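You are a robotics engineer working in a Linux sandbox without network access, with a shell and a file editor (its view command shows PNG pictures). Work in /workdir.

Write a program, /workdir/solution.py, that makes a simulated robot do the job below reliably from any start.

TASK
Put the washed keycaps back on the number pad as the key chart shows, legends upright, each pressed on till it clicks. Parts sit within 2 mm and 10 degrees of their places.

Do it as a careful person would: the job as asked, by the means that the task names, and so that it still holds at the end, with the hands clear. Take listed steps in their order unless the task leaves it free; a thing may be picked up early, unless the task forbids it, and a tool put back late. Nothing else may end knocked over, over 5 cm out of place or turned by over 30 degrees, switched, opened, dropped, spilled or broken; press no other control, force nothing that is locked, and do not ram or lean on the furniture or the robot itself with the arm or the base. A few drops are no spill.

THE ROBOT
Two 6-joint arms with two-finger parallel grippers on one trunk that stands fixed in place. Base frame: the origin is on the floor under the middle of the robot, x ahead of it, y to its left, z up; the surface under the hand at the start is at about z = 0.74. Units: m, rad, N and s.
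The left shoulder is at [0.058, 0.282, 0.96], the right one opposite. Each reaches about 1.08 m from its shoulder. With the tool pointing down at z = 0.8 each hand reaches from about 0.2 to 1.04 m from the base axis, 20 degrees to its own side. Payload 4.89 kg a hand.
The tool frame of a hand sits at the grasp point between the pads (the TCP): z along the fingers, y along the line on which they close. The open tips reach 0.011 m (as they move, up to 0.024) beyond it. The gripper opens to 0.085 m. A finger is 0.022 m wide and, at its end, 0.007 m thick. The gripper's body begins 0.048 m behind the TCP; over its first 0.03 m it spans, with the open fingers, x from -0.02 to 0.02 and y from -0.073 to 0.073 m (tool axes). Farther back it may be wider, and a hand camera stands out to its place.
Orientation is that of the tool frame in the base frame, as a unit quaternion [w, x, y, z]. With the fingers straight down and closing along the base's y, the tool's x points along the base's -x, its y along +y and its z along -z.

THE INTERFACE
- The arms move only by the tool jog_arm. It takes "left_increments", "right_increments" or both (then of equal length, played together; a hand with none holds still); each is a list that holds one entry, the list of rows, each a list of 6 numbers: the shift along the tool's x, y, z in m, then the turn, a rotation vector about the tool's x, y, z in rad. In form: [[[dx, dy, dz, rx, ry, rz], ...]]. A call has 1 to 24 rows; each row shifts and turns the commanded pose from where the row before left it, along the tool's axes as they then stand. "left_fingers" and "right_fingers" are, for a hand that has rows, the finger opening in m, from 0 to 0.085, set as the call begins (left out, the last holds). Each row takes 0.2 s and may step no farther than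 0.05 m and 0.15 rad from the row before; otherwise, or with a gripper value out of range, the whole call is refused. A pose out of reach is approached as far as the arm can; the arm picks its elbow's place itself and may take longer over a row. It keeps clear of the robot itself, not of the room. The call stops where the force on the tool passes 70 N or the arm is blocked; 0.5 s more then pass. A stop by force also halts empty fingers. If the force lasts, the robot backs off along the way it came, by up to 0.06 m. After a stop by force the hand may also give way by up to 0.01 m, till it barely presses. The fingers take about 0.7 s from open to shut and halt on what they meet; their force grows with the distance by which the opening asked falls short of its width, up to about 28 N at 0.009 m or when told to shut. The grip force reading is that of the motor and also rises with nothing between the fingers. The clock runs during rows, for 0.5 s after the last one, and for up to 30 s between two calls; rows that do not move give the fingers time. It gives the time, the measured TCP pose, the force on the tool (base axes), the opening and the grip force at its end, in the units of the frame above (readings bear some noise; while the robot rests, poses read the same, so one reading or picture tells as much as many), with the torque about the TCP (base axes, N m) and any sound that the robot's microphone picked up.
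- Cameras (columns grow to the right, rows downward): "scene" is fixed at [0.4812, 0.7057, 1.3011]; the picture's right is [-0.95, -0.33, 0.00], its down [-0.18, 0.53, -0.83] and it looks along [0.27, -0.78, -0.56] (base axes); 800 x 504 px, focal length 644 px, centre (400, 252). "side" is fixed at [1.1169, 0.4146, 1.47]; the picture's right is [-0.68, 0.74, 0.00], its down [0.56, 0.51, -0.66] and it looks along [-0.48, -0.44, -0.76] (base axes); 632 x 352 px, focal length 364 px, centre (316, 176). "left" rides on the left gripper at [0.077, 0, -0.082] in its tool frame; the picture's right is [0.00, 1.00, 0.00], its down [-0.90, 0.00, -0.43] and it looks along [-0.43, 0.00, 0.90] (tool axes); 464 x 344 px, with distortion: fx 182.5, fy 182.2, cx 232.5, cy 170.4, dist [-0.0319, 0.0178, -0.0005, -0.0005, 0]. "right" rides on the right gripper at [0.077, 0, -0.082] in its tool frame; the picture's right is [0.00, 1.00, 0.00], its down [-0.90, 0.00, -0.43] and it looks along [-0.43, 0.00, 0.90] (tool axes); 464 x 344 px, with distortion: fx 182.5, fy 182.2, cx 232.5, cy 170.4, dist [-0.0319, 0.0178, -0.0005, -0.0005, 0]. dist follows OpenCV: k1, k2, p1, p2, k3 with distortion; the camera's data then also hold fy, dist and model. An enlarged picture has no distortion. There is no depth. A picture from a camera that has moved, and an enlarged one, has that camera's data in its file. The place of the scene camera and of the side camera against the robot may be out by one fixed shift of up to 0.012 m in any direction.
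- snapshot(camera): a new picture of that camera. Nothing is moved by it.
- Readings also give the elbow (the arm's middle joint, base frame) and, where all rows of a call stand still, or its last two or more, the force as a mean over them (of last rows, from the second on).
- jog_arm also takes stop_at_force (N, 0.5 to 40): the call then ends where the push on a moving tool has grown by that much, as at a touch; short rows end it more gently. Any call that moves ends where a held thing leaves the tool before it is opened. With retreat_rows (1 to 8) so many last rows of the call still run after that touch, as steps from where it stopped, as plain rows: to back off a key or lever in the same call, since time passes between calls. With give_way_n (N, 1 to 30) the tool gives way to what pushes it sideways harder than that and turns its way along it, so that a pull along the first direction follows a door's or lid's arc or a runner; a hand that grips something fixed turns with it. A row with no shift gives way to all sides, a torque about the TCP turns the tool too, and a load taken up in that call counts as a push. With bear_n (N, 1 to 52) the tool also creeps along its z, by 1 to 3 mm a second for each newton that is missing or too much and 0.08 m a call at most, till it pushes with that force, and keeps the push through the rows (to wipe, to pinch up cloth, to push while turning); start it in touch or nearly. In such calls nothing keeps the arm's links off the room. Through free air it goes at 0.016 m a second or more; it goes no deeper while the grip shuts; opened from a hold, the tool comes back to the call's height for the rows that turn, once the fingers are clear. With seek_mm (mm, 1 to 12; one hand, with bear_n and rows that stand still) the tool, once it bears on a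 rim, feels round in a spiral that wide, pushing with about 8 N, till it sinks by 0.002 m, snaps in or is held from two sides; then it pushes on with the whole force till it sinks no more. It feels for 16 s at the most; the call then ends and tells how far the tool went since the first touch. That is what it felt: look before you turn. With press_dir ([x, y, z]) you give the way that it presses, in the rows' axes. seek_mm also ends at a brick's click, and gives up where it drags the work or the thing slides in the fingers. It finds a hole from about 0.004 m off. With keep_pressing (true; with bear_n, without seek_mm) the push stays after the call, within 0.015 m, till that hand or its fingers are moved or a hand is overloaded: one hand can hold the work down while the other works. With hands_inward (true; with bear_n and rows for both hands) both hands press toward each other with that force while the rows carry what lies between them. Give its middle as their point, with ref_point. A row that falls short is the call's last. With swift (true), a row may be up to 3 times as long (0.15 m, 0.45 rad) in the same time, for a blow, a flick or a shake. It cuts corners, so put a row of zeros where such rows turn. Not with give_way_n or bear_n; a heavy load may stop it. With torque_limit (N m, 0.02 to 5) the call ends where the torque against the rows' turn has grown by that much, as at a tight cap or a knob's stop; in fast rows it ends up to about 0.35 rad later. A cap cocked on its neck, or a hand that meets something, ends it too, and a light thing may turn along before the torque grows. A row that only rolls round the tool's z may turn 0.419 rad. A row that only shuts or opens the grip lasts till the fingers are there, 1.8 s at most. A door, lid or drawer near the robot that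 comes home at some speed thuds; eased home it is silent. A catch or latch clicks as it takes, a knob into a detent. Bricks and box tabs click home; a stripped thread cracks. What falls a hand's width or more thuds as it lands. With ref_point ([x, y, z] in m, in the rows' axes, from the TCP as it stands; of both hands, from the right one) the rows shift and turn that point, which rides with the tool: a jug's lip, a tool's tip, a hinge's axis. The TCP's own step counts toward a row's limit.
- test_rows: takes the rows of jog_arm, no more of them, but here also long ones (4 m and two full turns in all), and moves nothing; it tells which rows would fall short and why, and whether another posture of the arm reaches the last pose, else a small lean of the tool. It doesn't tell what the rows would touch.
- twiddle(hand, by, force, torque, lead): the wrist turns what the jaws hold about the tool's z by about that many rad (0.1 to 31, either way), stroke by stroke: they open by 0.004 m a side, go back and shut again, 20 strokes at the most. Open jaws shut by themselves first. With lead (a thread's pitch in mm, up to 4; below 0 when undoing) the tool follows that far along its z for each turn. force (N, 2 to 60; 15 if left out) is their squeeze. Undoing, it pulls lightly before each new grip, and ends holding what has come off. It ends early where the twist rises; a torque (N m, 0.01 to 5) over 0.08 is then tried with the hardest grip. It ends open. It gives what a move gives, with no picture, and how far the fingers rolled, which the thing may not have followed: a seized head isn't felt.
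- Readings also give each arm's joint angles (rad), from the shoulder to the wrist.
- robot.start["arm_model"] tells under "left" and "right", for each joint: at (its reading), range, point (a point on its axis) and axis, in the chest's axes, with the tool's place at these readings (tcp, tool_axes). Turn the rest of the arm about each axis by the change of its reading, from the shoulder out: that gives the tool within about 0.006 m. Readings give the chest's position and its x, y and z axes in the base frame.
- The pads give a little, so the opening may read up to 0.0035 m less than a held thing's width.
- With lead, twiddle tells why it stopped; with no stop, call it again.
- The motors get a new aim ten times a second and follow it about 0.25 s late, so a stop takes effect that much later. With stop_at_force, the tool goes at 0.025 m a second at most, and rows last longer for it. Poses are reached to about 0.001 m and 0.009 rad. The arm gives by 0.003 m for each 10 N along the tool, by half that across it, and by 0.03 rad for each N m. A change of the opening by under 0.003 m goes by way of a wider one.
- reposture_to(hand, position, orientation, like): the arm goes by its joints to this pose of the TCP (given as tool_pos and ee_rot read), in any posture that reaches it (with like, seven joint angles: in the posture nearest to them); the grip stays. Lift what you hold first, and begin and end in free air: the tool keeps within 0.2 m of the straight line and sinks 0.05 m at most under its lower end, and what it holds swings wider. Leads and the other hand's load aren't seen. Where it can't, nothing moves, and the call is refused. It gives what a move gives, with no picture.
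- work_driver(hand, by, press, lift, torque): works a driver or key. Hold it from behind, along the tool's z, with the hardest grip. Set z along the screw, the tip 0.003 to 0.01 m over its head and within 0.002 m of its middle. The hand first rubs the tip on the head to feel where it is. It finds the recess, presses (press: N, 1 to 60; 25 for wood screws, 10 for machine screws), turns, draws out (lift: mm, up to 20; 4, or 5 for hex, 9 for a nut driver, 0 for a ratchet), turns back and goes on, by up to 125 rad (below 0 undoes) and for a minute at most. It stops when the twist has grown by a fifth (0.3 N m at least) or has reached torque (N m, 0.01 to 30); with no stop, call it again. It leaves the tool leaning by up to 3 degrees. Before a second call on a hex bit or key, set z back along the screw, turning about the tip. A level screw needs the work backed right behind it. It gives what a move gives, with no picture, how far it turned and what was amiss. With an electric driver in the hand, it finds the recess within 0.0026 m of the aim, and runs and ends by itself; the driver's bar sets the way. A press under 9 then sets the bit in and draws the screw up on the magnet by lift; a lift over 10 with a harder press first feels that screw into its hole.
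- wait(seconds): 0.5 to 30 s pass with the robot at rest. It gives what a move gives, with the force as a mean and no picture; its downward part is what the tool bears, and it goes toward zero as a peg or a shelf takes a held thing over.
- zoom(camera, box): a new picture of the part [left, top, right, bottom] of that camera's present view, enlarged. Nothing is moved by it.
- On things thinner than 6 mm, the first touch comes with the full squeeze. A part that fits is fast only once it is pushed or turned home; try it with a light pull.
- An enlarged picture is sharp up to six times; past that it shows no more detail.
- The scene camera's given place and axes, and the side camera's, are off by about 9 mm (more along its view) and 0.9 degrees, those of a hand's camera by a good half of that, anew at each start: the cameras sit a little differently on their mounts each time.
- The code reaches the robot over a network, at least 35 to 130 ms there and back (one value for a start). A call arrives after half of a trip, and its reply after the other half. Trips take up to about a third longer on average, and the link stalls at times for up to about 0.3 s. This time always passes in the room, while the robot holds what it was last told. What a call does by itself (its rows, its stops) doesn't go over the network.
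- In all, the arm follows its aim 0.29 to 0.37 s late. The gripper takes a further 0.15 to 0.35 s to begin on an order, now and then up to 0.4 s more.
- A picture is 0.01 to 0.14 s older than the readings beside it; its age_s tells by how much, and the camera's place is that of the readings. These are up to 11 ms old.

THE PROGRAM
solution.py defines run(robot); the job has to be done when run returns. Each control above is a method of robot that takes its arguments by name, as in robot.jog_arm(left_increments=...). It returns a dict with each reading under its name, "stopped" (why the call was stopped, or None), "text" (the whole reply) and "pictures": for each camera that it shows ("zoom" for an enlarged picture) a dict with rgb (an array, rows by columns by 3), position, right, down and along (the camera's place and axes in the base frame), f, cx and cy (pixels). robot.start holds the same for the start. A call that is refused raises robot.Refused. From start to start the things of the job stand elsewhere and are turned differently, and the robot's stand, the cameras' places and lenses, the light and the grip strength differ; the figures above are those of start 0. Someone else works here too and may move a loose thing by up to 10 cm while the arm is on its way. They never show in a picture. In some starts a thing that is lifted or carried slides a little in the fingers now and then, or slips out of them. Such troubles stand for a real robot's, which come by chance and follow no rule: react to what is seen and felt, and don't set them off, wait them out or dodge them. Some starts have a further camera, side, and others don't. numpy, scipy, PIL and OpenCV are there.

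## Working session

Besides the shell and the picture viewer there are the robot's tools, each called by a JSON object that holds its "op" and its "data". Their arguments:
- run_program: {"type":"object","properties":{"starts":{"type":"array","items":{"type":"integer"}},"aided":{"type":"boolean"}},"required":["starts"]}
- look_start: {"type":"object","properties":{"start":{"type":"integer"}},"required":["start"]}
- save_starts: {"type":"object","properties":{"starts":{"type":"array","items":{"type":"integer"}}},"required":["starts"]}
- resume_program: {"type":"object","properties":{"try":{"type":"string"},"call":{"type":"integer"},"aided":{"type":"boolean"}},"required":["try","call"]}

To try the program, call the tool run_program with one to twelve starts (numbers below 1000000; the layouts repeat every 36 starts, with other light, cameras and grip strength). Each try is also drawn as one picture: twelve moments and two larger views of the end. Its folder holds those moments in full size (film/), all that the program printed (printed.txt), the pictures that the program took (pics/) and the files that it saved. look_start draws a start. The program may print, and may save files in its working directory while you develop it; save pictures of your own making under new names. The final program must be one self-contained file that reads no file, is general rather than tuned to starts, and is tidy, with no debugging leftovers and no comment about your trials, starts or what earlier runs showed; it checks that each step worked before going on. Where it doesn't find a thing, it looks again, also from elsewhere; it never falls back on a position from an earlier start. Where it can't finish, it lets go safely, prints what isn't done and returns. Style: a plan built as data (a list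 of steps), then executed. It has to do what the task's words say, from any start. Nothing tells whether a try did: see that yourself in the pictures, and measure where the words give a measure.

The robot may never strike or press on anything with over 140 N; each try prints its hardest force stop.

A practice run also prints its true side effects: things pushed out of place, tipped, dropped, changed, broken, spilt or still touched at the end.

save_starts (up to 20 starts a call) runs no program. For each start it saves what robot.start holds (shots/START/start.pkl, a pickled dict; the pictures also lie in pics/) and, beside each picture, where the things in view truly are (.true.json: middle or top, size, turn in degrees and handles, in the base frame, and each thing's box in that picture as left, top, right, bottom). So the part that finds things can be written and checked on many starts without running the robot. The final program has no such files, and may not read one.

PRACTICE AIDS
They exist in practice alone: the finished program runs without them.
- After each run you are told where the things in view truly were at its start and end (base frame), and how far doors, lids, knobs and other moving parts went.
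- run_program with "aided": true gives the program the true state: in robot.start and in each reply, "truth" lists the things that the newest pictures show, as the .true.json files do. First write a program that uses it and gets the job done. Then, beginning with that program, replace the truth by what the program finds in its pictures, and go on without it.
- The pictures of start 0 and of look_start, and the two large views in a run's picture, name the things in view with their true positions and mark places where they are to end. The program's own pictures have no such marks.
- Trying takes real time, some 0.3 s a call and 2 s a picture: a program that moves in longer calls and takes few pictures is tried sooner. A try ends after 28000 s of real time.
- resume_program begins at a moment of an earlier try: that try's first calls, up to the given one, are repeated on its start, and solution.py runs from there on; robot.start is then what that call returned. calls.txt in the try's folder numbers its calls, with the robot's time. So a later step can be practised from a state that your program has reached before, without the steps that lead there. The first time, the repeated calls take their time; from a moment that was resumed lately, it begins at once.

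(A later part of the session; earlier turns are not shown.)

```bash
cd /workdir; cat src/job.py
```

```text
# Vantages as (distance, yaw, ahead, aside, lean, sway); places as (x, y), from the robot or from the pad.
CALIBRATION_VIEWS = [(0.3, 0, 0.25, 0), (0.21, 0, 0.25, 0.45, 0.55), (0.21, 1.5, 0.25, 0.4, 0, 0.45),
                     (0.21, 2.2, 0.25, -0.4, 0, -0.4), (0.16, 1.5, 0.05, 0), (0.21, 0, 0.15, -0.5),
                     (0.16, -1.5, 0.05, 0), (0.21, -2.2, 0.25, 0.4, 0, 0.4), (0.21, -1.5, 0.25, -0.4, 0, -0.45)]
PAD_SEARCH = [(0.7, 0.15), (0.6, 0.5), (0.7, -0.15), (0.6, -0.5)]
SURVEY = [(-0.17, -0.12), (-0.17, 0.09), (0.02, 0.1), (0.02, -0.13), (0.22, -0.12), (0.22, 0.09)]
SECOND_SURVEY = [(-0.25, 0), (-0.08, 0), (0.1, 0), (0.34, 0), (0.12, 0.14), (-0.1, 0.14)]


class Job:
    """The steps of the job. Each checks its outcome and raises Trouble where it is wrong."""

    def __init__(self, robot):
        self.robot = robot
        self.arms = [Hand(robot, side) for side in ("left", "right")]
        self.hands = []
        self.active = None
        self.bench = Bench()
        self.load = None
        self.on_stem = None
        self.pad_picture = None

    # Moving

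    def nearest_hand(self, point):
        return min(self.hands or self.arms, key=lambda hand: norm(hand.shoulder - point) - 0.04 * (hand is self.active))

    def planner(self, cap):
        return Planner(self.bench, self.hands, self.active, cap)

    def travel(self, hand, *goals, fingers=None):
        """Takes a hand through poses, over what is on the table and round what stands behind the pad."""
        first, last = self.bench.raised(hand.aim), self.bench.raised(goals[-1])
        way = [hand.aim, first, *map(self.bench.in_lane, (first, *goals[:-1], last)), last]
        corners = [pose for before, pose in zip(way, way[1:])
                   if not any(pose.is_near(other, 0.003, 0.02) for other in (before, goals[-1]))]
        stopped = hand.move(*corners, goals[-1], fingers=fingers)
        if stopped or not hand.pose.is_near(goals[-1], 0.008, 0.04):
            raise Trouble(stopped or "the hand did not get where it was sent")

    def rise(self, hand):
        hand.move(self.bench.raised(hand.aim))

    def park(self, hand):
        self.travel(hand, Pose(hand.shoulder + [0.42, 0, 0.02], DOWN))

    def use(self, hand):
        """Makes way for a hand."""
        if hand is not self.active:
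            self.park(next(other for other in self.arms if other is not hand))
            self.active = hand
        return hand

    # Looking

    def look_down(self, point, span):
        """A wide view of the table round a point, from the user's side."""
        hand = self.use(self.nearest_hand(point))
        square = heading(self.bench.pad.R[:, 1]) - hand.outward(point) if self.bench.pad else 0
        pose = hand.vantage(point, 0.33, np.clip(wrap(square), -1, 1), 0.36)
        if pose is None:
            return None
        self.travel(hand, self.bench.in_lane(pose), fingers=0.05)
        return hand.look(point + hand.aim.p - pose.p, span)

    def look_closely(self, hand, point, span, vantages):
        """A view of a point from the first of some vantages that the hand has room for, or None."""
        for vantage in vantages:
            pose = hand.vantage(point, *vantage)
            if pose and self.bench.room(self.bench.raised(pose).apply(hand_points(0.04, 0.04))).min() > -0.01:
                self.travel(self.use(hand), self.bench.raised(pose), fingers=0.04)
                return hand.look(point, span)
        return None

    def look_at_pad(self, hand):
        vantages = [(0.26, yaw, 0.4) for yaw in (1.5, -1.5, 0)]
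        view = self.look_closely(hand, self.bench.pad.p + Z * STEM_MIDDLE, 0.2, vantages)
        if view is None:
            raise Trouble("the pad cannot be seen from above")
        return view

    def patches(self, view, warmth=0.09):
        """The patches of a cap's colour that are not accounted for."""
        hue = hues_against_table(view, self.active.table_hue)
        mask = (hue[..., 0] > warmth) & (abs(hue[..., 1]) < 0.4)
        return list(patches_of(view, mask, self.bench.hidden(view), self.bench.table))

    def patch_at(self, view, point, warmth):
        patches = [(norm(patch.cap.middle - point), patch) for patch in self.patches(view, warmth)]
        return min(patches + [(0.02, None)], key=FIRST)[1]

    def upright_cap(self, view, point):
        """The cap that stands upright at a point, if its legend can be read."""
        for warmth in (0.07, 0.11, 0.16):
            patch = self.patch_at(view, point, warmth)
            if patch:
                fits = [fit_outline([patch], size, np.eye(3), self.bench.table) for size in ((1, 1), (1, 2))]
                score, cap = read_legend(view, min(fits, key=FIRST)[1])
                if score > 0.88 and cap.name not in self.bench.seated:
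                    return cap
        return None

    def scan(self, point):
        """Brings the map up to date round a point; gives the places of the patches that could not be read."""
        bench, unread = self.bench, []
        view = self.look_down(np.array([*point[:2], bench.table]), 0.29)
        if view is None:
            return unread
        bare = np.uint8(abs(hues_against_table(view, self.active.table_hue)).max(-1) < 0.08)
        bench.note_bare(view, bare)
        bench.forget(lambda cap: view.sample(plane_grid(cap.block().top, 0.005, 0.005, 0.001), bare).mean() > 0.9)
        for patch in self.patches(view):
            cap = self.upright_cap(self.active.look(patch.cap.middle, 0.06), patch.cap.middle)
            if not bench.note(cap or patch.cap).name:
                unread.append(patch.cap.middle)
        named = [cap.block().corners(bench.table, 0.005) for cap in bench.loose if cap.name]
        bench.note_bare(view, bare | cover(view, named))
        return unread

    def examine(self, point):
        """Looks at an unread patch from several sides; gives the cap there that shows no legend, if there is one."""
        bench, hand = self.bench, self.nearest_hand(point)
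        sides = [[(0.18, yaw, ahead) for ahead in (0.44, 0.1) for yaw in (1.5, -1.5, 0)],
                 [(0.23, 0, 0.1, aside) for aside in (0.6, 0.3)], [(0.23, 0, 0.1, aside) for aside in (-0.6, -0.3)]]
        views = list(filter(None, (self.look_closely(hand, point, 0.07, vantages) for vantages in sides)))
        if len(views) < 2:
            return None
        bench.forget(lambda cap: norm(cap.middle - point) < 0.027)
        while bench.missing:
            score, cap = find_legend(views[0], Pose(point + Z * HEIGHT / 2, np.eye(3)), bench.missing, 0.027, np.pi)
            if score < 0.9 or max(find_legend(view, cap.pose, [cap.name], 0.001, 0)[0] for view in views[1:]) < 0.85:
                break
            bench.note(cap)
        fits = []
        sizes = {tuple(sorted(CHART[name][2:])) for name in bench.missing}
        for warmth in (0.08, 0.05, 0.14):
            patches = list(filter(None, (self.patch_at(view, point, warmth) for view in views)))
            if len(patches) > 1:
                fits += [fit_outline(patches, size, attitude, bench.table) for size in sizes for attitude in TUMBLED]
                fits.append((0.0008, patches[0].cap))
        if not fits:
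            return None
        cap = bench.note(min(fits, key=FIRST)[1])
        return cap if bench.was_bare(cap.middle) or not cap.rough else None

    def fallen_on_pad(self):
        """A cap that lies on the pad or its board, told by what has changed since the pad was last inspected."""
        bench, (hand, before) = self.bench, self.pad_picture
        view, level = self.look_at_pad(hand), bench.table + STEM_MIDDLE
        readings = [find_legend(view, bench.seat(name), [name], 0.003, 0.1) for name in bench.seated]
        in_place = cover(view, [cap.corners() for score, cap in readings if score > 0.75])
        caps = []
        for patch in patches_of(view, changes(before, view, level), cv2.dilate(in_place, disc(1)), level - HEIGHT / 2):
            floor = bench.pad_height(patch.cap.middle)
            if floor:
                caps.append(rough_cap(view, patch.pixels, floor))
        return max(caps, key=lambda cap: cap.half.prod(), default=None)

    def search(self, name):
        """Looks for a cap farther and farther from its last place; yields what may be it."""
        bench = self.bench
        yield bench.find(name)
        last = bench.last_place.get(name, bench.pad.p)
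        points = [last]
        for places in (SURVEY, SECOND_SURVEY):
            points += sorted((bench.pad.apply([x, y, 0]) for x, y in places), key=lambda point: norm(point - last))
        for point in points:
            unread = self.scan(point)
            yield bench.find(name)
            if point is last:
                yield self.fallen_on_pad()
            for place in sorted(unread, key=lambda place: norm(place - last)):
                if name not in bench.last_place or norm(place - last) < 0.2 or bench.was_bare(place):
                    unnamed = self.examine(place)
                    yield bench.find(name) or unnamed

    def locate(self, name):
        """The cap of that name, or a cap that shows no legend and may be it."""
        for cap in filter(None, self.search(name)):
            if cap.name or len(self.bench.tried_on(cap)) < 6:
                return self.bench.note(cap)
        raise Trouble("the cap was not found")

    def confirm(self, view, cap):
        """A cap as a close view shows it; it is struck off the map if it is not there."""
        score, seen = find_legend(view, cap.pose, [cap.name], 0.003, 0.1)
        if score < 0.85 or read_legend(view, seen)[0] > score + 0.02:
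            self.bench.forget(lambda other: other.name == cap.name)
            raise Trouble("the cap is no longer as it was seen")
        return self.bench.note(seen)

    def sits_on_stem(self, name, view=None):
        """Whether a cap is seen upright in its place, in a given view or else in an enlarged one."""
        seat = self.bench.seat(name)
        score, cap = find_legend(view or self.active.look(seat.p, 0.04), seat, [name], 0.004, 0.2)
        if score > 0.75 and cap.pose.is_near(seat, 0.002, np.radians(10)):
            return True
        return view is not None and self.sits_on_stem(name)

    # Handling

    def grasp(self, cap, grip):
        """Closes a hand on a cap, which becomes its load, and eases the squeeze so that it cannot shoot out."""
        hand, goal = self.use(grip.hand), cap.pose @ grip.on_cap
        self.bench.grips_tried.append((cap.middle, goal))
        height = max(self.bench.table + CARRY, cap.block().top.p[2] + 0.025)
        self.travel(hand, goal.at_height(height), fingers=grip.opening)
        if cap.name:
            cap = self.confirm(hand.look(cap.pose.p, 0.04), cap)
        self.bench.forget(lambda other: other is cap)
        if hand.ease(cap.pose @ grip.on_cap, 5, 0.001):
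            if not cap.rough:
                raise Trouble("the fingers met something on their way down")
            hand.move(hand.pose.shifted(Z * 0.0007))
        hand.move(fingers=0)
        hand.move(fingers=hand.width - LIGHT_SQUEEZE)
        if not hand.holds or (not cap.rough and abs(hand.width - grip.width + 0.002) > 0.003):
            hand.move(fingers=grip.opening)
            raise Trouble("the fingers did not get the cap")
        held = hand.pose.inverse() @ cap.pose
        self.load = replace(cap, pose=Pose(held.p * [1, 0, 1], held.R))

    def release(self, goal, leeway=np.inf):
        """Lowers the load to a pose, or till it touches within some leeway of it, lets go and rises."""
        hand = self.active
        if hand.move(goal, step=0.003, stop_at_force=3) and hand.pose.p[2] > goal.p[2] + leeway:
            self.bench.note(Cap((2, 2), Pose(goal.p + Z * HEIGHT, np.eye(3)), rough=True))
            raise Trouble("something is in the way on the table")
        hand.move(fingers=max(hand.width, 0.016) + 0.013)
        self.load = None
        self.rise(hand)

    def shift(self, cap, name):
        """Moves a cap to a clear place in easy reach and turns it toward upright. Hemmed in, it is taken askew."""
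        way = self.planner(cap).shift() if len(self.bench.tried_on(cap)) < 2 else None
        if way is None:
            cap = self.bench.note(replace(cap, name=None, rough=True))
            way = self.planner(cap).shift()
        if way is None:
            raise Trouble("no hand gets at the cap")
        grip, goal = way
        self.bench.last_place[name] = cap.middle
        self.grasp(cap, grip)
        if not cap.rough:
            goal = goal.shifted(Z * max(self.bench.table + 0.001 - goal.apply(self.load.corners())[:, 2].min(), 0))
        self.travel(grip.hand, goal.at_height(self.bench.table + CARRY))
        self.release(goal, np.inf if cap.rough else 0.006)
        self.bench.last_place[name] = goal.p

    def recover(self, name):
        """After trouble: sets down what is held, lifts the hand clear and sees whether the cap is on its stem."""
        hand, self.on_stem = self.active, None
        if hand is None:
            return
        if self.load:
            if hand.holds:
                with suppress(Trouble):
                    planner = self.planner(replace(self.load, pose=hand.pose @ self.load.pose))
                    for _, goal in planner.releases(hand, [np.arcsin(hand.aim.R[2, 0])]):
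                        self.travel(hand, goal.at_height(self.bench.table + CARRY))
            if hand.holds:
                self.release(hand.aim.at_height(self.bench.table + 0.002 + FINGER_HALF * abs(hand.aim.R[2, 0])))
            self.load, self.bench.last_place[name] = None, hand.pose.p
        self.rise(hand)
        if name and name in self.bench.missing:
            self.on_stem = name if self.sits_on_stem(name, self.look_at_pad(hand)) else None

    # The steps of the plan

    def pad_views(self):
        """Views in which to look for the pad, each with a way to enlarge a part of it."""
        for camera in ("scene", "side", "left", "right"):
            if camera in self.robot.start["pictures"]:
                view = View(self.robot.snapshot(camera=camera)["pictures"][camera])
                for guess in pad_guesses(view):
                    reply = self.robot.zoom(camera=camera, box=zoom_box(view, guess, 0.16))
                    yield View(reply["pictures"]["zoom"]), guess
        for x, y in PAD_SEARCH:
            view = self.look_down(np.array([x, y, TABLE_Z]), 0.5)
            for guess in pad_guesses(view) if view else []:
                yield self.active.look(guess, 0.16), guess

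    def find_pad(self):
        for view, guess in self.pad_views():
            match = match_stems(view, guess)
            if match:
                self.bench.pad = match[0]
                return
        raise Trouble("the number pad was not found")

    def calibrate(self):
        """Measures the pad and the mounts of the hand cameras by the bare stems."""
        bench = self.bench
        for hand in sorted(self.arms, key=lambda hand: norm(hand.shoulder - bench.pad.p)):
            if hand in self.hands or (self.hands and norm((hand.shoulder - bench.pad.p)[:2]) > 1.0):
                continue
            sightings = []
            for vantage in CALIBRATION_VIEWS:
                middle = bench.pad.p + Z * STEM_MIDDLE
                pose = hand.vantage(middle, *vantage)
                if pose and pose.p[2] > bench.table + CARRY - 0.005:
                    self.travel(self.use(hand), pose, fingers=OPEN)
                    view = hand.look(middle, 0.13)
                    match = match_stems(view, middle)
                    if match:
                        bench.pad = bench.pad if self.hands or sightings else match[0]
                        sightings.append((view, *match[1:]))
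            if len(sightings) >= 5:
                error, pad, miss = fit_mount(sightings, bench.pad, bool(self.hands))
                if miss < 1.5:
                    bench.pad, hand.mount = pad, hand.mount @ error
                    solids = [block.corners(bench.table, 0.02) for block in bench.pad_blocks()]
                    round_pad = [hues(view)[cover(view, solids) == 0] for view, _, _ in sightings]
                    hand.table_hue = np.median(np.concatenate(round_pad), axis=0)
                    self.hands.append(hand)
        if not self.hands:
            raise Trouble("no hand camera could be calibrated")

    def survey(self):
        for x, y in SURVEY[::-1]:
            self.scan(self.bench.pad.apply([x, y, 0]))
        self.pad_picture = self.hands[0], self.look_at_pad(self.hands[0])

    def move_aside(self, name):
        self.shift(self.locate(name), name)

    def make_ready(self, name):
        """Finds a cap and sees to it that it stands upright where a hand can take it to its stem."""
        for _ in range(6):
            cap = self.locate(name)
            if cap.name and self.planner(cap).grip_for_stem():
                return
            self.shift(cap, name)
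        raise Trouble("the cap does not come to stand upright within reach")

    def check_way_up(self, name):
        """Tells which way up a look-alike legend is, from two views across the corners of its cap."""
        cap = self.bench.find(name)
        hand = self.nearest_hand(cap.middle)
        corner = heading(cap.pose.R[:, 0]) + np.pi / 4 - hand.outward(cap.middle)
        yaw = np.pi / 2 + wrap(4 * corner) / 4
        edges = {}
        for angle in (yaw, yaw - np.pi):
            view = self.look_closely(hand, cap.pose.p, 0.025 + cap.half.max(), [(0.172, angle, 0)])
            if view:
                cap = self.confirm(view, cap)
                edges.update(margins(view, cap))
        turned = right_way_up(edges, cap)
        if turned is None:
            self.shift(cap, name)
            raise Trouble("the edges of the cap were not in plain view where it stood")
        self.bench.note(turned)

    def take(self, name):
        cap = self.bench.find(name)
        grip = self.planner(cap).grip_for_stem()
        if grip is None:
            raise Trouble("no grip takes the cap to its stem")
        self.grasp(cap, grip)

    def put_on_stem(self, name):
        """Turns the cap upright beside the pad, lowers it over its stem and lets it slide on."""
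        hand, bench = self.active, self.bench
        seat, level = bench.seat(name), bench.table + CARRY
        over = (seat @ self.load.pose.inverse()).at_height(level)
        away = hand.aim.p - bench.pad.p
        beside = Pose(bench.pad.p + away * min(0.125 / norm(away), 1), over.R).at_height(level)
        self.travel(hand, *[beside] * int(hand.reaches(beside)), over)
        score, cap = find_legend(hand.look(hand.pose.p, 0.04), hand.pose @ self.load.pose, [name], 0.004, 0)
        if score < 0.55 or not cap.pose.is_near(hand.pose @ self.load.pose, 0.0015, 0.1):
            raise Trouble("the cap has moved in the fingers")
        goal = over.shifted(hand.pose.p - cap.pose.p + seat.p - over.p)
        hand.heard = ""
        stopped = hand.ease(goal.at_height(seat.p[2] + 0.0007 + FINGER_HALF * abs(goal.R[2, 0])), 5, 0.0007)
        if stopped:
            raise Trouble(stopped)
        hand.move(fingers=hand.width + 0.006)
        self.load, bench.last_place[name] = None, seat.p
        self.rise(hand)
        if not self.sits_on_stem(name):
            raise Trouble("the cap does not sit on its stem")

    def press(self, name):
        """Presses on a cap with shut fingers, harder and harder, till it clicks."""
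        hand, touch = self.planner(named_cap(name, self.bench.seat(name))).pressing()
        self.travel(self.use(hand), touch.shifted(Z * 0.008), fingers=0)
        for depth in (0.003, 0.006, 0.009):
            hand.move(touch.shifted(-Z * depth), step=0.004)
            if "snap" in hand.heard:
                self.bench.seated.add(name)
                self.bench.grips_tried.clear()
                break
        hand.heard, self.on_stem = "", None
        if name not in self.bench.seated:
            raise Trouble("the cap did not click")

    def inspect(self, *names):
        """Checks that some caps, or all that were pressed, are in their places, and keeps the picture."""
        view = self.look_at_pad(self.active)
        wrong = {name for name in names or self.bench.seated if not self.sits_on_stem(name, view)}
        if wrong:
            self.bench.seated -= wrong
            raise Trouble("not in place: " + ", ".join(sorted(wrong)))
        self.pad_picture = self.active, view

    def withdraw(self):
        for hand in self.arms:
            self.park(hand)


SETTING_UP = ("find_pad", "calibrate", "survey")
ATTEMPTS, ATTEMPTS_IN_A_ROW = 10, 6


def make_plan(job, done, failures):
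    """The steps still to do, as (action, arguments): row by row, then the tall caps, then those that keep failing."""
    plan = [(action, ()) for action in SETTING_UP if action not in done]
    names = [name for name in CHART if name not in job.bench.seated and failures[name] < ATTEMPTS]
    names.sort(key=lambda name: (name != job.on_stem, failures[name] // ATTEMPTS_IN_A_ROW, CHART[name][3]))
    for name in names:
        fetch = name != job.on_stem
        needed = {"move_aside": fetch and failures[name] % 4 == 3, "make_ready": fetch,
                  "check_way_up": fetch and name in LOOK_ALIKE, "take": fetch, "put_on_stem": fetch,
                  "press": True, "inspect": True}
        plan += [(action, (name,)) for action in needed if needed[action]]
    plan += [("inspect", ())]
    if any(failures[action] >= ATTEMPTS_IN_A_ROW for action, _ in plan):
        plan = []
    return plan + [("withdraw", ())] * (failures["withdraw"] < ATTEMPTS_IN_A_ROW)


def run(robot):
    job, done, failures = Job(robot), set(), Counter()
    plan = make_plan(job, done, failures)
    while plan:
        action, arguments = plan.pop(0)
        try:
            getattr(job, action)(*arguments)
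            done.add(action)
        except (Trouble, robot.Refused) as trouble:
            print(action, *arguments, "did not work:", trouble)
            failures[arguments[0] if arguments else action] += 1
            with suppress(Trouble, robot.Refused):
                job.recover(*arguments or [None])
            plan = make_plan(job, done, failures)
    left = [name for name in CHART if name not in job.bench.seated]
    print("Not done, these caps are not clicked on: " + ", ".join(left) if left else "All keycaps are clicked on.")
```

```bash
cd /workdir; cat src/core.py
```

```text
"""Puts the keycaps back on the number pad: finds each by its legend, sets it on its stem and presses it home."""
import itertools
from collections import Counter
from contextlib import suppress
from dataclasses import dataclass, replace
from operator import itemgetter

import cv2
import numpy as np
from scipy.optimize import least_squares
from scipy.spatial.transform import Rotation

# The key chart: legend -> (column, row, width, depth) in key pitches, row 0 farthest from the user.
CHART = {
    "Num": (0, 0, 1, 1), "/": (1, 0, 1, 1), "x": (2, 0, 1, 1), "-": (3, 0, 1, 1),
    "7": (0, 1, 1, 1), "8": (1, 1, 1, 1), "9": (2, 1, 1, 1), "+": (3, 1.5, 1, 2),
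    "4": (0, 2, 1, 1), "5": (1, 2, 1, 1), "6": (2, 2, 1, 1),
    "1": (0, 3, 1, 1), "2": (1, 3, 1, 1), "3": (2, 3, 1, 1), "Enter": (3, 3.5, 1, 2),
    "0": (0.5, 4, 2, 1), "Del": (2, 4, 1, 1),
}
PITCH = 0.01905
TABLE_Z = 0.74
STEM_MIDDLE = 0.0275
TIP = 0.024
OPEN = 0.085
LIGHT_SQUEEZE = 0.0018
SETTLE = [[0, 0, -0.0001, 0, 0, 0], [0, 0, 0.0001, 0, 0, 0]]
X, Y, Z = np.eye(3)
FIRST = itemgetter(0)
DOWN = np.diag([-1.0, 1.0, -1.0])
KEYS = np.array([[(c - 1.5) * PITCH, (2 - r) * PITCH, 0] for c, r, _, _ in CHART.values()])


class Trouble(Exception):
    """A step did not work."""


def turn(vector):
    return cv2.Rodrigues(np.asarray(vector, float))[0]


def turn_vector(matrix):
    return Rotation.from_matrix(matrix).as_rotvec()


def wrap(angle):
    return (angle + np.pi) % (2 * np.pi) - np.pi


def norm(vectors):
    return np.linalg.norm(vectors, axis=-1)


def heading(vector):
    return np.arctan2(vector[1], vector[0])


def lean_of(axes):
    """The angle between a frame's z and the vertical."""
    return np.arccos(np.clip(axes[2, 2], -1, 1))


def disc(radius):
    return cv2.getStructuringElement(cv2.MORPH_ELLIPSE, (2 * radius + 1,) * 2)


@dataclass
class Pose:
    p: np.ndarray
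    R: np.ndarray

    def __matmul__(self, other):
        return Pose(self.p + self.R @ other.p, self.R @ other.R)

    def inverse(self):
        return Pose(-self.R.T @ self.p, self.R.T)

    def apply(self, points):
        return np.asarray(points) @ self.R.T + self.p

    def shifted(self, by):
        return Pose(self.p + by, self.R)

    def at_height(self, z):
        return Pose(np.array([self.p[0], self.p[1], z]), self.R)

    def spun(self, angle):
        return Pose(self.p, self.R @ turn(Z * angle))

    def is_near(self, other, distance, angle):
        return norm(self.p - other.p) < distance and norm(turn_vector(self.R.T @ other.R)) < angle


def pose_of(numbers):
    return Pose(np.array(numbers[:3], float), turn(numbers[3:6]))


TCP = Pose(-Z * TIP, np.eye(3))


class View:
    """A picture with its pinhole camera."""

    def __init__(self, picture, pose=None):
        axes = np.column_stack([picture["right"], picture["down"], picture["along"]])
        self.pose = pose or Pose(np.array(picture["position"]), turn(turn_vector(axes)))
        self.rgb, self.f = np.ascontiguousarray(picture["rgb"]), picture["f"]
        self.centre = np.array([picture["cx"], picture["cy"]]) - 0.5
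        self.size = np.array(self.rgb.shape[1::-1])
        self.grey = np.float32(self.rgb[..., :2].mean(-1))

    def project(self, points, pose=None):
        pose = pose or self.pose
        local = (np.asarray(points) - pose.p) @ pose.R
        return local[..., :2] / np.maximum(local[..., 2:], 1e-3) * self.f + self.centre

    def pixels(self):
        return np.dstack(np.meshgrid(*map(np.arange, self.size)))

    def shows(self, points):
        pixels = self.project(points)
        return ((pixels > 3) & (pixels < self.size - 4)).all(-1)

    def rays(self, pixels):
        flat = (np.asarray(pixels, float) - self.centre) / self.f
        return np.concatenate([flat, np.ones_like(flat[..., :1])], -1) @ self.pose.R.T

    def on_level(self, pixels, z):
        rays = self.rays(pixels)
        return self.pose.p + rays * (z - self.pose.p[2]) / np.minimum(rays[..., 2:], -1e-3)

    def sample(self, points, image=None):
        pixels = self.project(points).astype(np.float32)
        return cv2.remap(self.rgb if image is None else image, pixels, None, cv2.INTER_LINEAR)

    def scale(self, point):
        """Pixels per metre at a point."""
        return self.f / ((point - self.pose.p) @ self.pose.R[:, 2])


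def plane_grid(pose, half_x, half_y, step):
    """Points of a pose's x-y plane, laid out like a picture with y upward."""
    xs, ys = (np.arange(-round(h / step), round(h / step) + 1) * step for h in (half_x, half_y))
    gx, gy = np.meshgrid(xs, -ys)
    return pose.apply(np.dstack([gx, gy, np.zeros_like(gx)]))


def zoom_box(view, point, span):
    """The box of a camera's plain view that shows `span` metres round a point."""
    height = np.clip(span * view.scale(point), view.size[1] / 6, view.size[1])
    half = view.size * height / view.size[1] / 2
    middle = np.clip(view.project(point), half, view.size - half)
    return [int(round(v)) for v in (*(middle - half), *(middle + half))]


def stem_pixels(view, near):
    """Middles of the red spots that are of a stem's size."""
    rgb = view.rgb.astype(np.float32)
    red = rgb[..., 0] - 1.55 * rgb[..., 1:].max(-1) > 6
    _, _, stats, middles = cv2.connectedComponentsWithStats(red.astype(np.uint8))
    area = stats[:, 4] / view.scale(near) ** 2
    whole = (stats[:, :2] > 1).all(1) & (stats[:, :2] + stats[:, 2:4] < view.size - 1).all(1)
    return middles[whole & (area > 5e-6) & (area < 45e-6)]


def match_stems(view, near):
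    """Lays the chart's pattern on the stems in a view: (pad pose, key indices, their pixels) or None."""
    pixels = stem_pixels(view, near)
    if not 14 <= len(pixels) <= 40:
        return None
    spots = view.on_level(pixels, TABLE_Z + STEM_MIDDLE) @ [1, 1j, 0]
    keys = KEYS @ [1, 1j, 0]
    steps = (spots[:, None] - spots).ravel()
    steps = steps[abs(abs(steps) / PITCH - 1) < 0.09]
    spin = np.exp(1j * np.angle((steps ** 4).sum()) / 4)
    spin *= np.median(abs(steps)) / PITCH if len(steps) else 1
    layings = [(keys - key) * spin * 1j ** k + spot for k in range(4) for spot in spots for key in keys[4:7]]
    gaps = abs(np.array(layings)[:, :, None] - spots)
    best = np.minimum(gaps.min(2), 0.005).sum(1).argmin()
    found = np.flatnonzero(gaps[best].min(1) < 0.0045)
    if len(found) < 15:
        return None
    nearest = gaps[best].argmin(1)[found]
    spin, middle = np.polyfit(keys[found], spots[nearest], 1)
    pad = Pose(np.array([middle.real, middle.imag, TABLE_Z]), turn(Z * np.angle(spin)))
    return pad, found, pixels[nearest]


def pad_guesses(view, count=3):
    """Places in a view where small red specks crowd on a dark ground."""
    grid = plane_grid(Pose(np.array([0.7, 0, TABLE_Z + STEM_MIDDLE]), np.eye(3)), 0.5, 0.9, 0.002)
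    rgb = view.sample(grid).astype(np.float32)
    redness = np.log((rgb[..., 0] + 10) / (rgb[..., 1] + 10))
    specks = cv2.morphologyEx(redness, cv2.MORPH_TOPHAT, np.ones((7, 7))) > 0.2
    dark = cv2.blur(rgb[..., 1], (9, 9)) < 0.8 * np.median(view.rgb[..., 1])
    crowd = cv2.blur(cv2.dilate((specks & dark).astype(np.float32), np.ones((7, 7))), (41, 41))
    for _ in range(count):
        place = grid[np.unravel_index(crowd.argmax(), crowd.shape)]
        if crowd.max() > 0.1:
            yield place
        crowd[norm(grid - place) < 0.1] = 0


class Hand:
    """One arm with its gripper and camera. Its poses are those of the point between the fingertips."""

    def __init__(self, robot, side):
        self.robot, self.side, self.reading = robot, side, robot.start
        self.aim = self.pose
        self.plain = View(robot.start["pictures"][side])
        self.mount = self.pose.inverse() @ self.plain.pose
        self.table_hue = None
        self.heard = ""
        model = robot.start["arm_model"][side]
        points = np.array(model["point"]) + robot.start["chest position"]
        across = np.array(model["axis"][1])
        self.shoulder = points[0]
        self.offset = (points[6] - points[0]) @ across
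        self.span = sum(norm(np.cross(points[b] - points[a], across)) for a, b in ((1, 3), (3, 4)))
        self.wrist_link = abs((points[6] - points[5]) @ model["axis"][5])
        self.length = (self.pose.p - points[5]) @ self.pose.R[:, 2]
        self.roll_limit = model["range"][6][1]

    @property
    def pose(self):
        w, *xyz = self.reading[self.side + "_ee_rot"]
        axes = Rotation.from_quat([*xyz, w]).as_matrix()
        return Pose(self.reading[self.side + "_tool_pos"] + axes[:, 2] * TIP, axes)

    @property
    def width(self):
        return self.reading[self.side + "_width"]

    @property
    def holds(self):
        return self.width > 0.008 and self.reading[self.side + "_finger_force"] > 0.8

    @property
    def force(self):
        return np.array(self.reading.get(self.side + "_mean force", self.reading[self.side + "_force"]))

    def posture(self, pose):
        """For a pose: the arm's length to spare, the heading of the arm and the wrist's roll."""
        tool = pose.R[:, 2]
        wrist = pose.p - tool * self.length - self.shoulder
        pan = heading(wrist) - np.arcsin(np.clip(self.offset / norm(wrist[:2]), -1, 1))
        across = np.array([-np.sin(pan), np.cos(pan), 0])
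        link = np.cross(tool, across)
        link /= norm(link)
        spare = self.span - norm(wrist - link * self.wrist_link - across * self.offset)
        return spare, pan, np.arctan2(-link @ pose.R[:, 1], -link @ pose.R[:, 0])

    def reaches(self, pose, margin=0.008):
        spare, _, roll = self.posture(pose)
        return margin < spare < 0.55 and abs(roll) < self.roll_limit - 0.12

    def outward(self, point):
        """The heading of the arm when its hand hangs over a point."""
        return self.posture(Pose(point, DOWN))[1]

    def _angles(self, pose):
        """The tool's lean and its yaw, unwrapped as the wrist has to turn."""
        axis = np.cross(-Z, pose.R[:, 2])
        lean = axis / max(norm(axis), 1e-9) * np.arccos(np.clip(-pose.R[2, 2], -1, 1))
        yaw = heading(turn(-lean) @ -pose.R[:, 0])
        _, pan, roll = self.posture(pose)
        return np.array([lean[0], lean[1], pan + roll + wrap(yaw - pan - roll)])

    def _rows_to(self, goal, step):
        """The rows that take the aim to a goal, rounded as the robot rounds them."""
        start, first, last = self.aim.p, self._angles(self.aim), self._angles(goal)
        swing = norm(last[:2] - first[:2]) + abs(last[2] - first[2])
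        count = int(max(norm(goal.p - start) / step, swing / 0.14)) + 1
        for share in np.arange(1, count + 1) / count:
            angles = first + (last - first) * share
            pose = Pose(start + (goal.p - start) * share, turn(angles * [1, 1, 0]) @ turn(angles * Z) @ DOWN)
            change = (self.aim @ TCP).inverse() @ pose @ TCP
            row = np.round([*change.p, *turn_vector(change.R)], 4).tolist()
            self.aim = self.aim @ TCP @ pose_of(row) @ TCP.inverse()
            yield row

    def move(self, *goals, fingers=None, step=0.035, **options):
        """Goes straight from goal to goal; tells why it was stopped, if it was."""
        rows = [row for goal in goals for row in self._rows_to(goal, step)] + SETTLE if goals else [[0.0] * 6]
        if fingers is not None:
            options[self.side + "_fingers"] = float(np.clip(fingers, 0, OPEN))
        for first in range(0, len(rows), 24):
            try:
                self.reading = self.robot.jog_arm(**{self.side + "_increments": [rows[first:first + 24]]}, **options)
            except self.robot.Refused as refusal:
                self.reading = {**self.reading, "stopped": str(refusal), "text": ""}
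            self.heard += " ".join(line for line in self.reading["text"].splitlines() if line.startswith("heard"))
            if self.reading["stopped"]:
                break
        free = norm(self.force) < 2.5
        if self.reading["stopped"] or (free and not self.pose.is_near(self.aim, 0.007, 0.03)):
            self.aim = self.pose
        elif free and goals:
            miss = self.aim.inverse() @ self.pose
            self.aim = self.aim @ Pose(miss.p * 0.15, turn(turn_vector(miss.R) * 0.15))
        return self.reading["stopped"]

    def ease(self, goal, force, tolerance):
        """Feels its way to a goal and makes up for what it misses; tells why it was stopped, if it was."""
        target = goal
        for _ in range(5):
            stopped = self.move(target, step=0.004, stop_at_force=force)
            if stopped or norm(goal.p - self.pose.p) < tolerance:
                break
            target = target.shifted((goal.p - self.pose.p) * 0.6)
        return stopped

    def look(self, point, span):
        """An enlarged picture that shows `span` metres round a point."""
        self.plain.pose = self.pose @ self.mount
        reply = self.robot.zoom(camera=self.side, box=zoom_box(self.plain, point, span))
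        return View(reply["pictures"]["zoom"], self.plain.pose)

    def vantage(self, point, distance, yaw, ahead, aside=0.0, lean=0.0, sway=0.0):
        """A reachable pose whose camera has a point at that distance, `ahead` rad off its axis and the fingers."""
        out = turn(Z * self.outward(point))
        sight = self.mount.apply(distance * turn(X * ahead) @ turn(Y * aside) @ Z)
        for more in np.arange(0, 0.8, 0.05):
            axes = out @ turn(-Y * (lean + more)) @ turn(X * sway) @ turn(Z * yaw) @ DOWN
            pose = Pose(point - axes @ sight, axes)
            if self.reaches(pose):
                return pose
        return None


def fit_mount(sightings, pad, pad_known):
    """The camera's error on its mount, and the pad's pose, from stems seen from several sides."""
    def unpack(x):
        return pose_of(x[:6]), pad if pad_known else pad @ pose_of([*x[6:9], 0, 0, x[9]])

    def misses(x):
        error, place = unpack(x)
        stems = place.apply(KEYS + Z * STEM_MIDDLE)
        return np.concatenate([(view.project(stems[keys], view.pose @ error) - pixels).ravel()
                               for view, keys, pixels in sightings])

    fit = least_squares(misses, np.zeros(6 if pad_known else 10), x_scale=1e-3, loss="soft_l1")
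    return *unpack(fit.x), np.median(abs(fit.fun))
```

```bash
cd /workdir; cat src/caps.py; cat src/dbg.py; cat src/exp9.py; cat my/n.sh my/build.sh
```

```text
# Legends that look the same when turned, and how far their ink lies off the middle of the face, in mm.
LOOK_ALIKE = {"/": (-0.012, 0.028), "x": (-0.02, 0.52), "-": (-0.09, 1.57), "+": (-0.04, 0.57), "0": (-0.115, 0.02)}
INK_STEP, INK_HALF = 0.000125, 0.0065

FOOT, TAPER, HEIGHT = 0.018, 0.0015, 0.012
ON_SIDE = np.arctan2(HEIGHT, -TAPER)
TUMBLED = [turn(X * ON_SIDE), turn(Y * ON_SIDE), turn(X * np.pi)]
DIRECTIONS = np.array([[np.cos(a), np.sin(a)] for a in np.arange(40) * np.pi / 20])
SIGNS = np.array(list(itertools.product((-1, 1), repeat=2)))


@dataclass
class Block:
    """An upright box that stands on the table: the pose of its top and half of its sides."""
    top: Pose
    half: np.ndarray

    def corners(self, floor, margin):
        rim = SIGNS * (self.half + margin)
        return self.top.apply([[*corner, z] for corner in rim for z in (0, floor - self.top.p[2])])


@dataclass(eq=False)
class Cap:
    """A keycap, posed by the middle of its face with y the legend's up. A rough one is known by its outline only."""
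    size: tuple
    pose: Pose
    name: str = None
    rough: bool = False

    @property
    def half(self):
        return (FOOT + (np.array(self.size) - 1) * PITCH) / 2

    @property
    def middle(self):
        return self.pose.apply(-Z * HEIGHT / 2)

    def corners(self):
        foot = np.c_[SIGNS * self.half, np.full(4, -HEIGHT)]
        face = np.c_[SIGNS * (self.half - TAPER), np.zeros(4)]
        return self.pose.apply(np.vstack([foot, face]))

    def block(self):
        """The box round the cap, with x along a level edge of its face."""
        axes = turn(Z * heading(min(self.pose.R.T[:2], key=lambda axis: abs(axis[2]))))
        reach = ((self.corners() - self.middle) @ axes).max(0)
        return Block(Pose(self.middle + Z * reach[2], axes), reach[:2])


def named_cap(name, pose):
    return Cap(CHART[name][2:], pose, name)


def rough_cap(view, pixels, floor):
    """The cap that an outline would be if it stood upright on a level."""
    (x, y), sides, angle = cv2.minAreaRect(np.float32(view.on_level(pixels, floor + HEIGHT / 2)[:, :2] * 1000))
    pose = pose_of([x / 1000, y / 1000, floor + HEIGHT, 0, 0, np.radians(angle)])
    return Cap(tuple(1 + (np.array(sides) / 1000 - FOOT) / PITCH), pose, rough=True)


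def draw_legend(outline):
    fine = 5
    size = 2 * round(INK_HALF / INK_STEP) + 1
    image = np.zeros((size * fine,) * 2, np.uint8)
    loops = [np.array([point.split(",") for point in loop.split()], float) for loop in outline.split(";")]
    scale = np.array([1, -1]) * 0.00005 / INK_STEP * fine
    cv2.fillPoly(image, [np.int32(np.round(loop * scale) + size * fine // 2) for loop in loops], 1)
    return cv2.GaussianBlur(cv2.resize(np.float32(image), (size, size), interpolation=cv2.INTER_AREA), (0, 0), 1.2)


INKS = {name: draw_legend(outline) for name, outline in LEGENDS.items()}


def ink_on(view, pose, slack):
    """The dark marks on a cap's face, seen square on."""
    face = view.sample(plane_grid(pose, INK_HALF + slack + 0.001, INK_HALF + slack + 0.001, INK_STEP), view.grey)
    face = cv2.GaussianBlur(face, (0, 0), 0.7) + 2
    ground = cv2.morphologyEx(face, cv2.MORPH_CLOSE, disc(11))
    return (1 - face / ground)[8:-8, 8:-8]


def match_legends(view, pose, names, slack):
    """For each legend, how well it fits when shifted over a face: (score, the cap that it would be)."""
    ink = ink_on(view, pose, slack)
    for name in names:
        scores = cv2.matchTemplate(ink, INKS[name], cv2.TM_CCOEFF_NORMED)
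        _, score, _, (column, row) = cv2.minMaxLoc(scores)
        middle = (len(scores) - 1) / 2
        shift = np.array([column - middle, middle - row, 0]) * INK_STEP
        yield score, named_cap(name, Pose(pose.apply(shift), pose.R))


def find_legend(view, pose, names, slack, sweep):
    """The best fit of some legends near a pose, turned by up to `sweep`: (score, cap)."""
    def best(pose, names, slack, angles):
        return max((fit for angle in angles for fit in match_legends(view, pose.spun(angle), names, slack)), key=FIRST)

    _, cap = best(pose, names, slack, np.arange(-sweep, sweep + 0.01, 0.1))
    return best(cap.pose, [cap.name], 0.0005, np.arange(-4, 5) * 0.015)


def read_legend(view, cap):
    """The legend on a cap whose outline is known: (score, the cap named and turned to suit it)."""
    readings = []
    for quarter in range(4):
        names = [name for name in CHART if CHART[name][2:] == tuple(np.roll(cap.size, quarter))]
        fits = match_legends(view, cap.pose.spun(quarter * np.pi / 2), names, 0.0015)
        readings += [(score - 40 * norm(read.pose.p - cap.pose.p), read) for score, read in fits]
    return max(readings, key=FIRST)


def margins(view, cap):
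    """For each edge of a face that is turned away from the camera: its direction, and how much nearer the ink is."""
    ink = ink_on(view, cap.pose, 0)
    points = plane_grid(cap.pose, INK_HALF, INK_HALF, INK_STEP).reshape(-1, 3)
    middle = Pose(np.average(points, 0, np.clip(ink / ink.max() - 0.25, 0, 0.5).ravel()), cap.pose.R)
    warmth = np.float32(view.rgb) @ np.float32([1, 0, -1])
    for quarter in range(4):
        edge = middle.spun(quarter * np.pi / 2)
        edge = edge.shifted(edge.R[:, 1] * (cap.half[1 - quarter % 2] - TAPER))
        _, beyond, above = edge.inverse().apply(view.pose.p)
        slant = np.arctan2(-beyond, above)
        if slant > 0.14:
            rounding = 0.00003 + 0.00065 * slant
            strip = plane_grid(edge.shifted(-edge.R[:, 1] * rounding), 0.005, 0.0022, 0.00005)
            rise = np.diff(view.sample(strip, warmth).mean(1))
            places = np.arange(len(rise))
            weights = np.maximum(rise - 0.6 * rise.max(), 1e-6) * (abs(places - rise.argmax()) < 10)
            yield 1j ** (quarter + 1), (np.average(places, weights=weights) - places.mean()) * 0.00005


def right_way_up(edges, cap):
    """A cap with a look-alike legend, turned so that its ink lies off the middle as printed; None if it cannot be."""
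    offset = complex(*LOOK_ALIKE[cap.name]) / 1000
    seen = sum(outward * nearer for outward, nearer in edges.items()) / 2
    spin = min((1, 1j, -1, -1j) if cap.name == "x" else (1, -1), key=lambda spin: abs(offset * spin - seen))
    if len(edges) < 4 or abs(offset * spin - seen) > 0.00005 + 0.2 * abs(offset):
        return None
    shift = offset * (1 - spin)
    return named_cap(cap.name, cap.pose @ pose_of([shift.real, shift.imag, 0, 0, 0, np.angle(spin)]))


def hues(view):
    """For each pixel: how warm and how green it is, whatever its brightness."""
    logs = np.log(cv2.GaussianBlur(np.float32(view.rgb), (0, 0), 1.2) + 8)
    return logs @ np.float32([[1, -0.5], [0, 1], [-1, -0.5]])


def hues_against_table(view, table_hue):
    hue = hues(view)
    like = abs(hue - table_hue).max(-1) < 0.06
    return hue - (np.median(hue[like], axis=0) if like.mean() > 0.05 else table_hue)


def changes(before, now, z):
    """The pixels of a view that differ from an earlier view from the same place."""
    points = now.on_level(now.pixels(), z)
    old, new = (np.log(cv2.GaussianBlur(np.float32(rgb), (0, 0), 1) + 25) for rgb in (before.sample(points), now.rgb))
    new -= np.median(new - old, axis=(0, 1))
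    brighter, darker = new - cv2.dilate(old, disc(1)), cv2.erode(old, disc(1)) - new
    changed = (np.maximum(brighter, darker * 0.5).max(-1) > 0.15) & before.shows(points)
    return cv2.morphologyEx(np.uint8(changed), cv2.MORPH_CLOSE, disc(8))


def cover(view, solids):
    """The pixels that convex solids, given by their corners, cover."""
    mask = np.zeros(view.rgb.shape[:2], np.uint8)
    for corners in solids:
        if ((corners - view.pose.p) @ view.pose.R[:, 2]).min() > 0.01:
            cv2.fillConvexPoly(mask, cv2.convexHull(np.int32(np.round(view.project(corners)))), 1)
    return mask


@dataclass
class Patch:
    """An outline in a view, the cap that it roughly is, and which of its pixels border on something else."""
    view: View
    pixels: np.ndarray
    cut: np.ndarray
    cap: Cap


def patches_of(view, mask, hidden, floor):
    """The whole patches of a mask that are about as large as a cap."""
    mask = cv2.morphologyEx(np.uint8(mask) & (1 - hidden), cv2.MORPH_OPEN, disc(2))
    border = cv2.dilate(hidden, disc(2))
    for contour in cv2.findContours(mask, cv2.RETR_EXTERNAL, cv2.CHAIN_APPROX_NONE)[0]:
        pixels = contour[:, 0]
        cap = rough_cap(view, pixels, floor)
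        whole = (pixels > 0).all() and (pixels < view.size - 1).all()
        if whole and 0.0045 < cap.half.min() < 0.021 and 0.0075 < cap.half.max() < 0.031:
            yield Patch(view, pixels, border[pixels[:, 1], pixels[:, 0]] > 0, cap)


def fit_outline(patches, size, attitude, floor):
    """The cap resting on a level in a given attitude that suits its outlines best: (miss in m, cap)."""
    shape = Cap(size, Pose(np.zeros(3), attitude))
    lift = -np.array([*shape.middle[:2], shape.corners()[:, 2].min()])
    corners, near = shape.corners() + lift, patches[0].cap.middle
    reaches = [patch.pixels @ DIRECTIONS.T for patch in patches]
    extents = np.array([reach.max(0) for reach in reaches])
    borders = np.array([reach[patch.cut].max(0, initial=-1e4) for reach, patch in zip(reaches, patches)])
    scales = np.array([[patch.view.scale(near)] for patch in patches])

    def place(x):
        return pose_of([x[0], x[1], floor, 0, 0, x[2]])

    def misses(x):
        points = place(x).apply(corners)
        over = ([(patch.view.project(points) @ DIRECTIONS.T).max(0) for patch in patches] - extents) / scales - 0.0002
        return np.where((borders > extents - 1) & (over > 0), over * 0.05, over).ravel()

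    starts = [[*near[:2], yaw] for yaw in np.arange(24) * np.pi / 12]
    costs = np.array([norm(misses(start)) for start in starts])
    dips = np.flatnonzero((costs <= np.roll(costs, 1)) & (costs <= np.roll(costs, -1)))
    fit = min((least_squares(misses, starts[i], x_scale=[1e-3, 1e-3, 0.1], loss="cauchy", f_scale=0.0004,
                             gtol=None, max_nfev=25) for i in sorted(dips, key=costs.item)[:4]), key=lambda f: f.cost)
    return abs(fit.fun).mean(), Cap(size, place(fit.x) @ Pose(lift, attitude))


import pickle, time, sys, copy
np.set_printoptions(suppress=True, linewidth=200, precision=4)
_run = run
_print = print
def print(*a):
    with open('debug.txt', 'a') as f: _print(*a, file=f)
    if a[0].startswith(('All key', 'Not done')): _print(*a)
NAMES = dict(zip("num lock,divide,times,minus,one,two,three,four,five,six,seven,eight,nine,plus,enter,zero".split(","), "Num / x - 1 2 3 4 5 6 7 8 9 + Enter 0".split()))
class Spy:
    def __init__(s, robot):
        s.r = robot; s.start = robot.start; s.Refused = robot.Refused; s.log = []; s.n = 0; s.truth = {}; s.note(robot.start); s.extra = {}; s.last = robot.start; s.tag = ''; s.job = None
    def note(s, r):
        for t in r.get('truth') or []:
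            s.truth[NAMES.get(t['name'].replace(' keycap', ''), 'Del' if 'keycap' in t['name'] else t['name'])] = dict(t, n=s.n)
    def __getattr__(s, name):
        def call(**k):
            r = getattr(s.r, name)(**k); s.n += 1; s.note(r)
            if name == 'zoom':
                f = sys._getframe(1); st = []
                while f and len(st) < 12: st.append(f.f_code.co_name); f = f.f_back
                pic = dict(r['pictures']['zoom']); pic['rgb'] = cv2.imencode('.png', pic['rgb'])[1]
                h = sys._getframe(1).f_locals.get('self'); cp = (h.plain.pose.p, h.plain.pose.R) if isinstance(h, Hand) else None
                b = s.job.bench
                state = dict(pad=b.pad and (b.pad.p, b.pad.R), seated=set(b.seated), loose=[(c.size, c.pose.p, c.pose.R, c.name, c.rough) for c in b.loose], hue=getattr(h, 'table_hue', None))
                s.log.append(dict(pose=cp, n=s.n, cam=k['camera'], pic=pic, truth=dict(s.truth), stack=st, tag=s.tag, state=state, reading={a: b for a, b in s.last.items() if a.startswith(('left', 'right', 'clock'))}))
            elif 'clock' in r:
                s.last = r
                ex = [l for l in r['text'].split('\n') if not l.startswith(('left_', 'right_', 'clock', 'chest', 'left joints', 'right joints'))]
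                if ex and (ex != ['heard: snap'] or sys._getframe(2).f_code.co_name != 'press'): print('   >> call', s.n, r['clock'], ' | '.join(ex)[:260], np.array(r[s.job.active.side + '_tool_pos']) if s.job.active else '')
            return r
        return call
def run(robot):
    global SPY
    SPY = Spy(robot); t = time.time()
    try: _run(SPY)
    finally:
        if SPY.job: SPY.extra.update(bare=SPY.job.bench.bare, mounts={h.side: (h.mount.p, h.mount.R, h.table_hue) for h in SPY.job.hands})
        pickle.dump(dict(log=SPY.log, extra=SPY.extra), open('log.pkl', 'wb')); print('real', round(time.time() - t), 'cpu', round(time.process_time()))
def say(cap, name=None):
    if cap is None: return 'None'
    t = SPY.truth.get(cap.name or name)
    text = '%s%s at %s lean %.0f' % (cap.name, ' rough %s' % (cap.half * 2e3).round() if cap.rough else '', cap.middle.round(3), np.degrees(lean_of(cap.pose.R)))
    if t: text += ' | true-est %s yaw %.0f tilt %s' % (((t['centre'] - cap.middle) * 1e3).round(1), np.degrees(wrap(np.radians(t['yaw']) - heading(cap.pose.R[:, 0]))), t['tilt'])
    return text
def spy_on(owner, name, after):
    old = getattr(owner, name) if owner else globals()[name]
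    def new(*a, **k):
        r = old(*a, **k); text = after(r, *a)
        if text: print('  ', SPY.n, name, text)
        return r
    setattr(owner, name, new) if owner else globals().__setitem__(name, new)
def _init(r, job, robot): SPY.job = job
spy_on(Job, '__init__', _init)
spy_on(None, 'fit_mount', lambda r, s, *a: '%d views pad %s miss %.2f' % (len(s), r[1].p, r[2]))
spy_on(Job, 'survey', lambda r, job: 'missing %s' % job.bench.missing)
spy_on(Job, 'scan', lambda r, job, p: r and 'unread %s' % np.round(r, 3).tolist())
spy_on(Job, 'examine', lambda r, job, p: say(r, SPY.tag))
spy_on(Job, 'fallen_on_pad', lambda r, job: r and say(r, SPY.tag))
spy_on(None, 'fit_outline', lambda r, p, size, att, floor: len(p) > 1 and r[0] < 0.0006 and 'miss %.2f %d views %s' % (r[0] * 1e3, len(p), say(r[1], SPY.tag)))
spy_on(Job, 'grasp', lambda r, job, cap, grip: '%s cost %.1f tilt %.2f w %.4f F %.1f held %s %s' % (grip.hand.side, grip.cost, np.arcsin(grip.hand.pose.R[2, 0]), grip.hand.width, grip.hand.reading[grip.hand.side + '_finger_force'], (job.load.pose.p * 1e3).round(1), say(replace(job.load, pose=grip.hand.pose @ job.load.pose), SPY.tag)))
spy_on(Job, 'release', lambda r, job, goal, *a: 'at %s tilt %.2f' % (goal.p.round(3), np.arcsin(goal.R[2, 0])))
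spy_on(None, 'right_way_up', lambda r, edges, cap: '%s %d edges, turned %s, seen %s' % (cap.name, len(edges), r and round(np.degrees(heading(cap.pose.R.T @ r.pose.R[:, 0]))), np.round(sum(o * m for o, m in edges.items()) * 500, 3)))
def _legend(r, view, pose, names, slack, sweep):
    f = sys._getframe(2); who = f.f_code.co_name; up = f.f_back.f_code.co_name
    d = pose.inverse() @ r[1].pose; a = np.degrees(heading(d.R[:, 0]))
    odd = r[0] < (0.8 if who == 'put_on_stem' else 0.9) or norm(d.p) > 0.0012 or abs(a) > 3.5
    if who == 'sits_on_stem' and names[0] != SPY.tag and r[0] > 0.8: return
    if (who == 'fallen_on_pad' or up == 'inspect') and r[0] > 0.75 and abs(a) < 4 or up == 'sits_on_stem': return
    if odd or who == 'examine': return '%s/%s %s %.2f shift %s yaw %.0f w %.4f' % (up, who, r[1].name, r[0], (SPY.job.active.pose.R.T @ pose.R @ d.p * 1e3).round(1), a, SPY.job.active.width) + (say(named_cap(r[1].name, pose)).partition('|')[2])
spy_on(None, 'find_legend', _legend)
_ready = Job.make_ready
def make_ready(job, name):
    SPY.tag = name
    return _ready(job, name)
Job.make_ready = make_ready
def _rec(r, job, name):
    t = SPY.truth.get(name)
    if t and name in job.bench.last_place: return 'LIES %s %.0f mm from last place, pad-local %s tilt %s' % (name, 1e3 * norm((t['centre'] - job.bench.last_place[name])[:2]), (job.bench.pad.inverse().apply(t['centre']) * 1e3).round(), t['tilt'])
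spy_on(Job, 'recover', _rec)

_plan = make_plan
def make_plan(job, done, failures): return [s for s in _plan(job, done, failures) if s[1] in ((), ('Num',), ('7',), ('+',))]
_move = Hand.move
def move(h, *g, **k):
    t = SPY.last['clock']; r = _move(h, *g, **k)
    if SPY.tag: print('move', sys._getframe(1).f_code.co_name, len(g), k.get('fingers'), 'dt %.1f w %.4f F %.1f z %.4f' % (SPY.last['clock'] - t, h.width, h.reading[h.side + '_finger_force'], h.pose.p[2]))
    return r
Hand.move = move
grep -v -E "fit_mount|right_way_up|grasp (left|right) cost 0\.|survey missing \[\]|fit_outline|recover/sits|scan unread|^All key|release at|search/examine|did not work: dropped" /workdir/runs/$1/debug.txt | sed -e 's/the commanded pose is now the measured one//' | cut -c1-${2:-170}
cd /workdir; (cat src/core.py; echo; echo; cat src/legends.py src/caps.py src/bench.py src/job.py) > src/main.py; cat src/main.py src/dbg.py $1 > solution.py; python3 -c "import solution"
```

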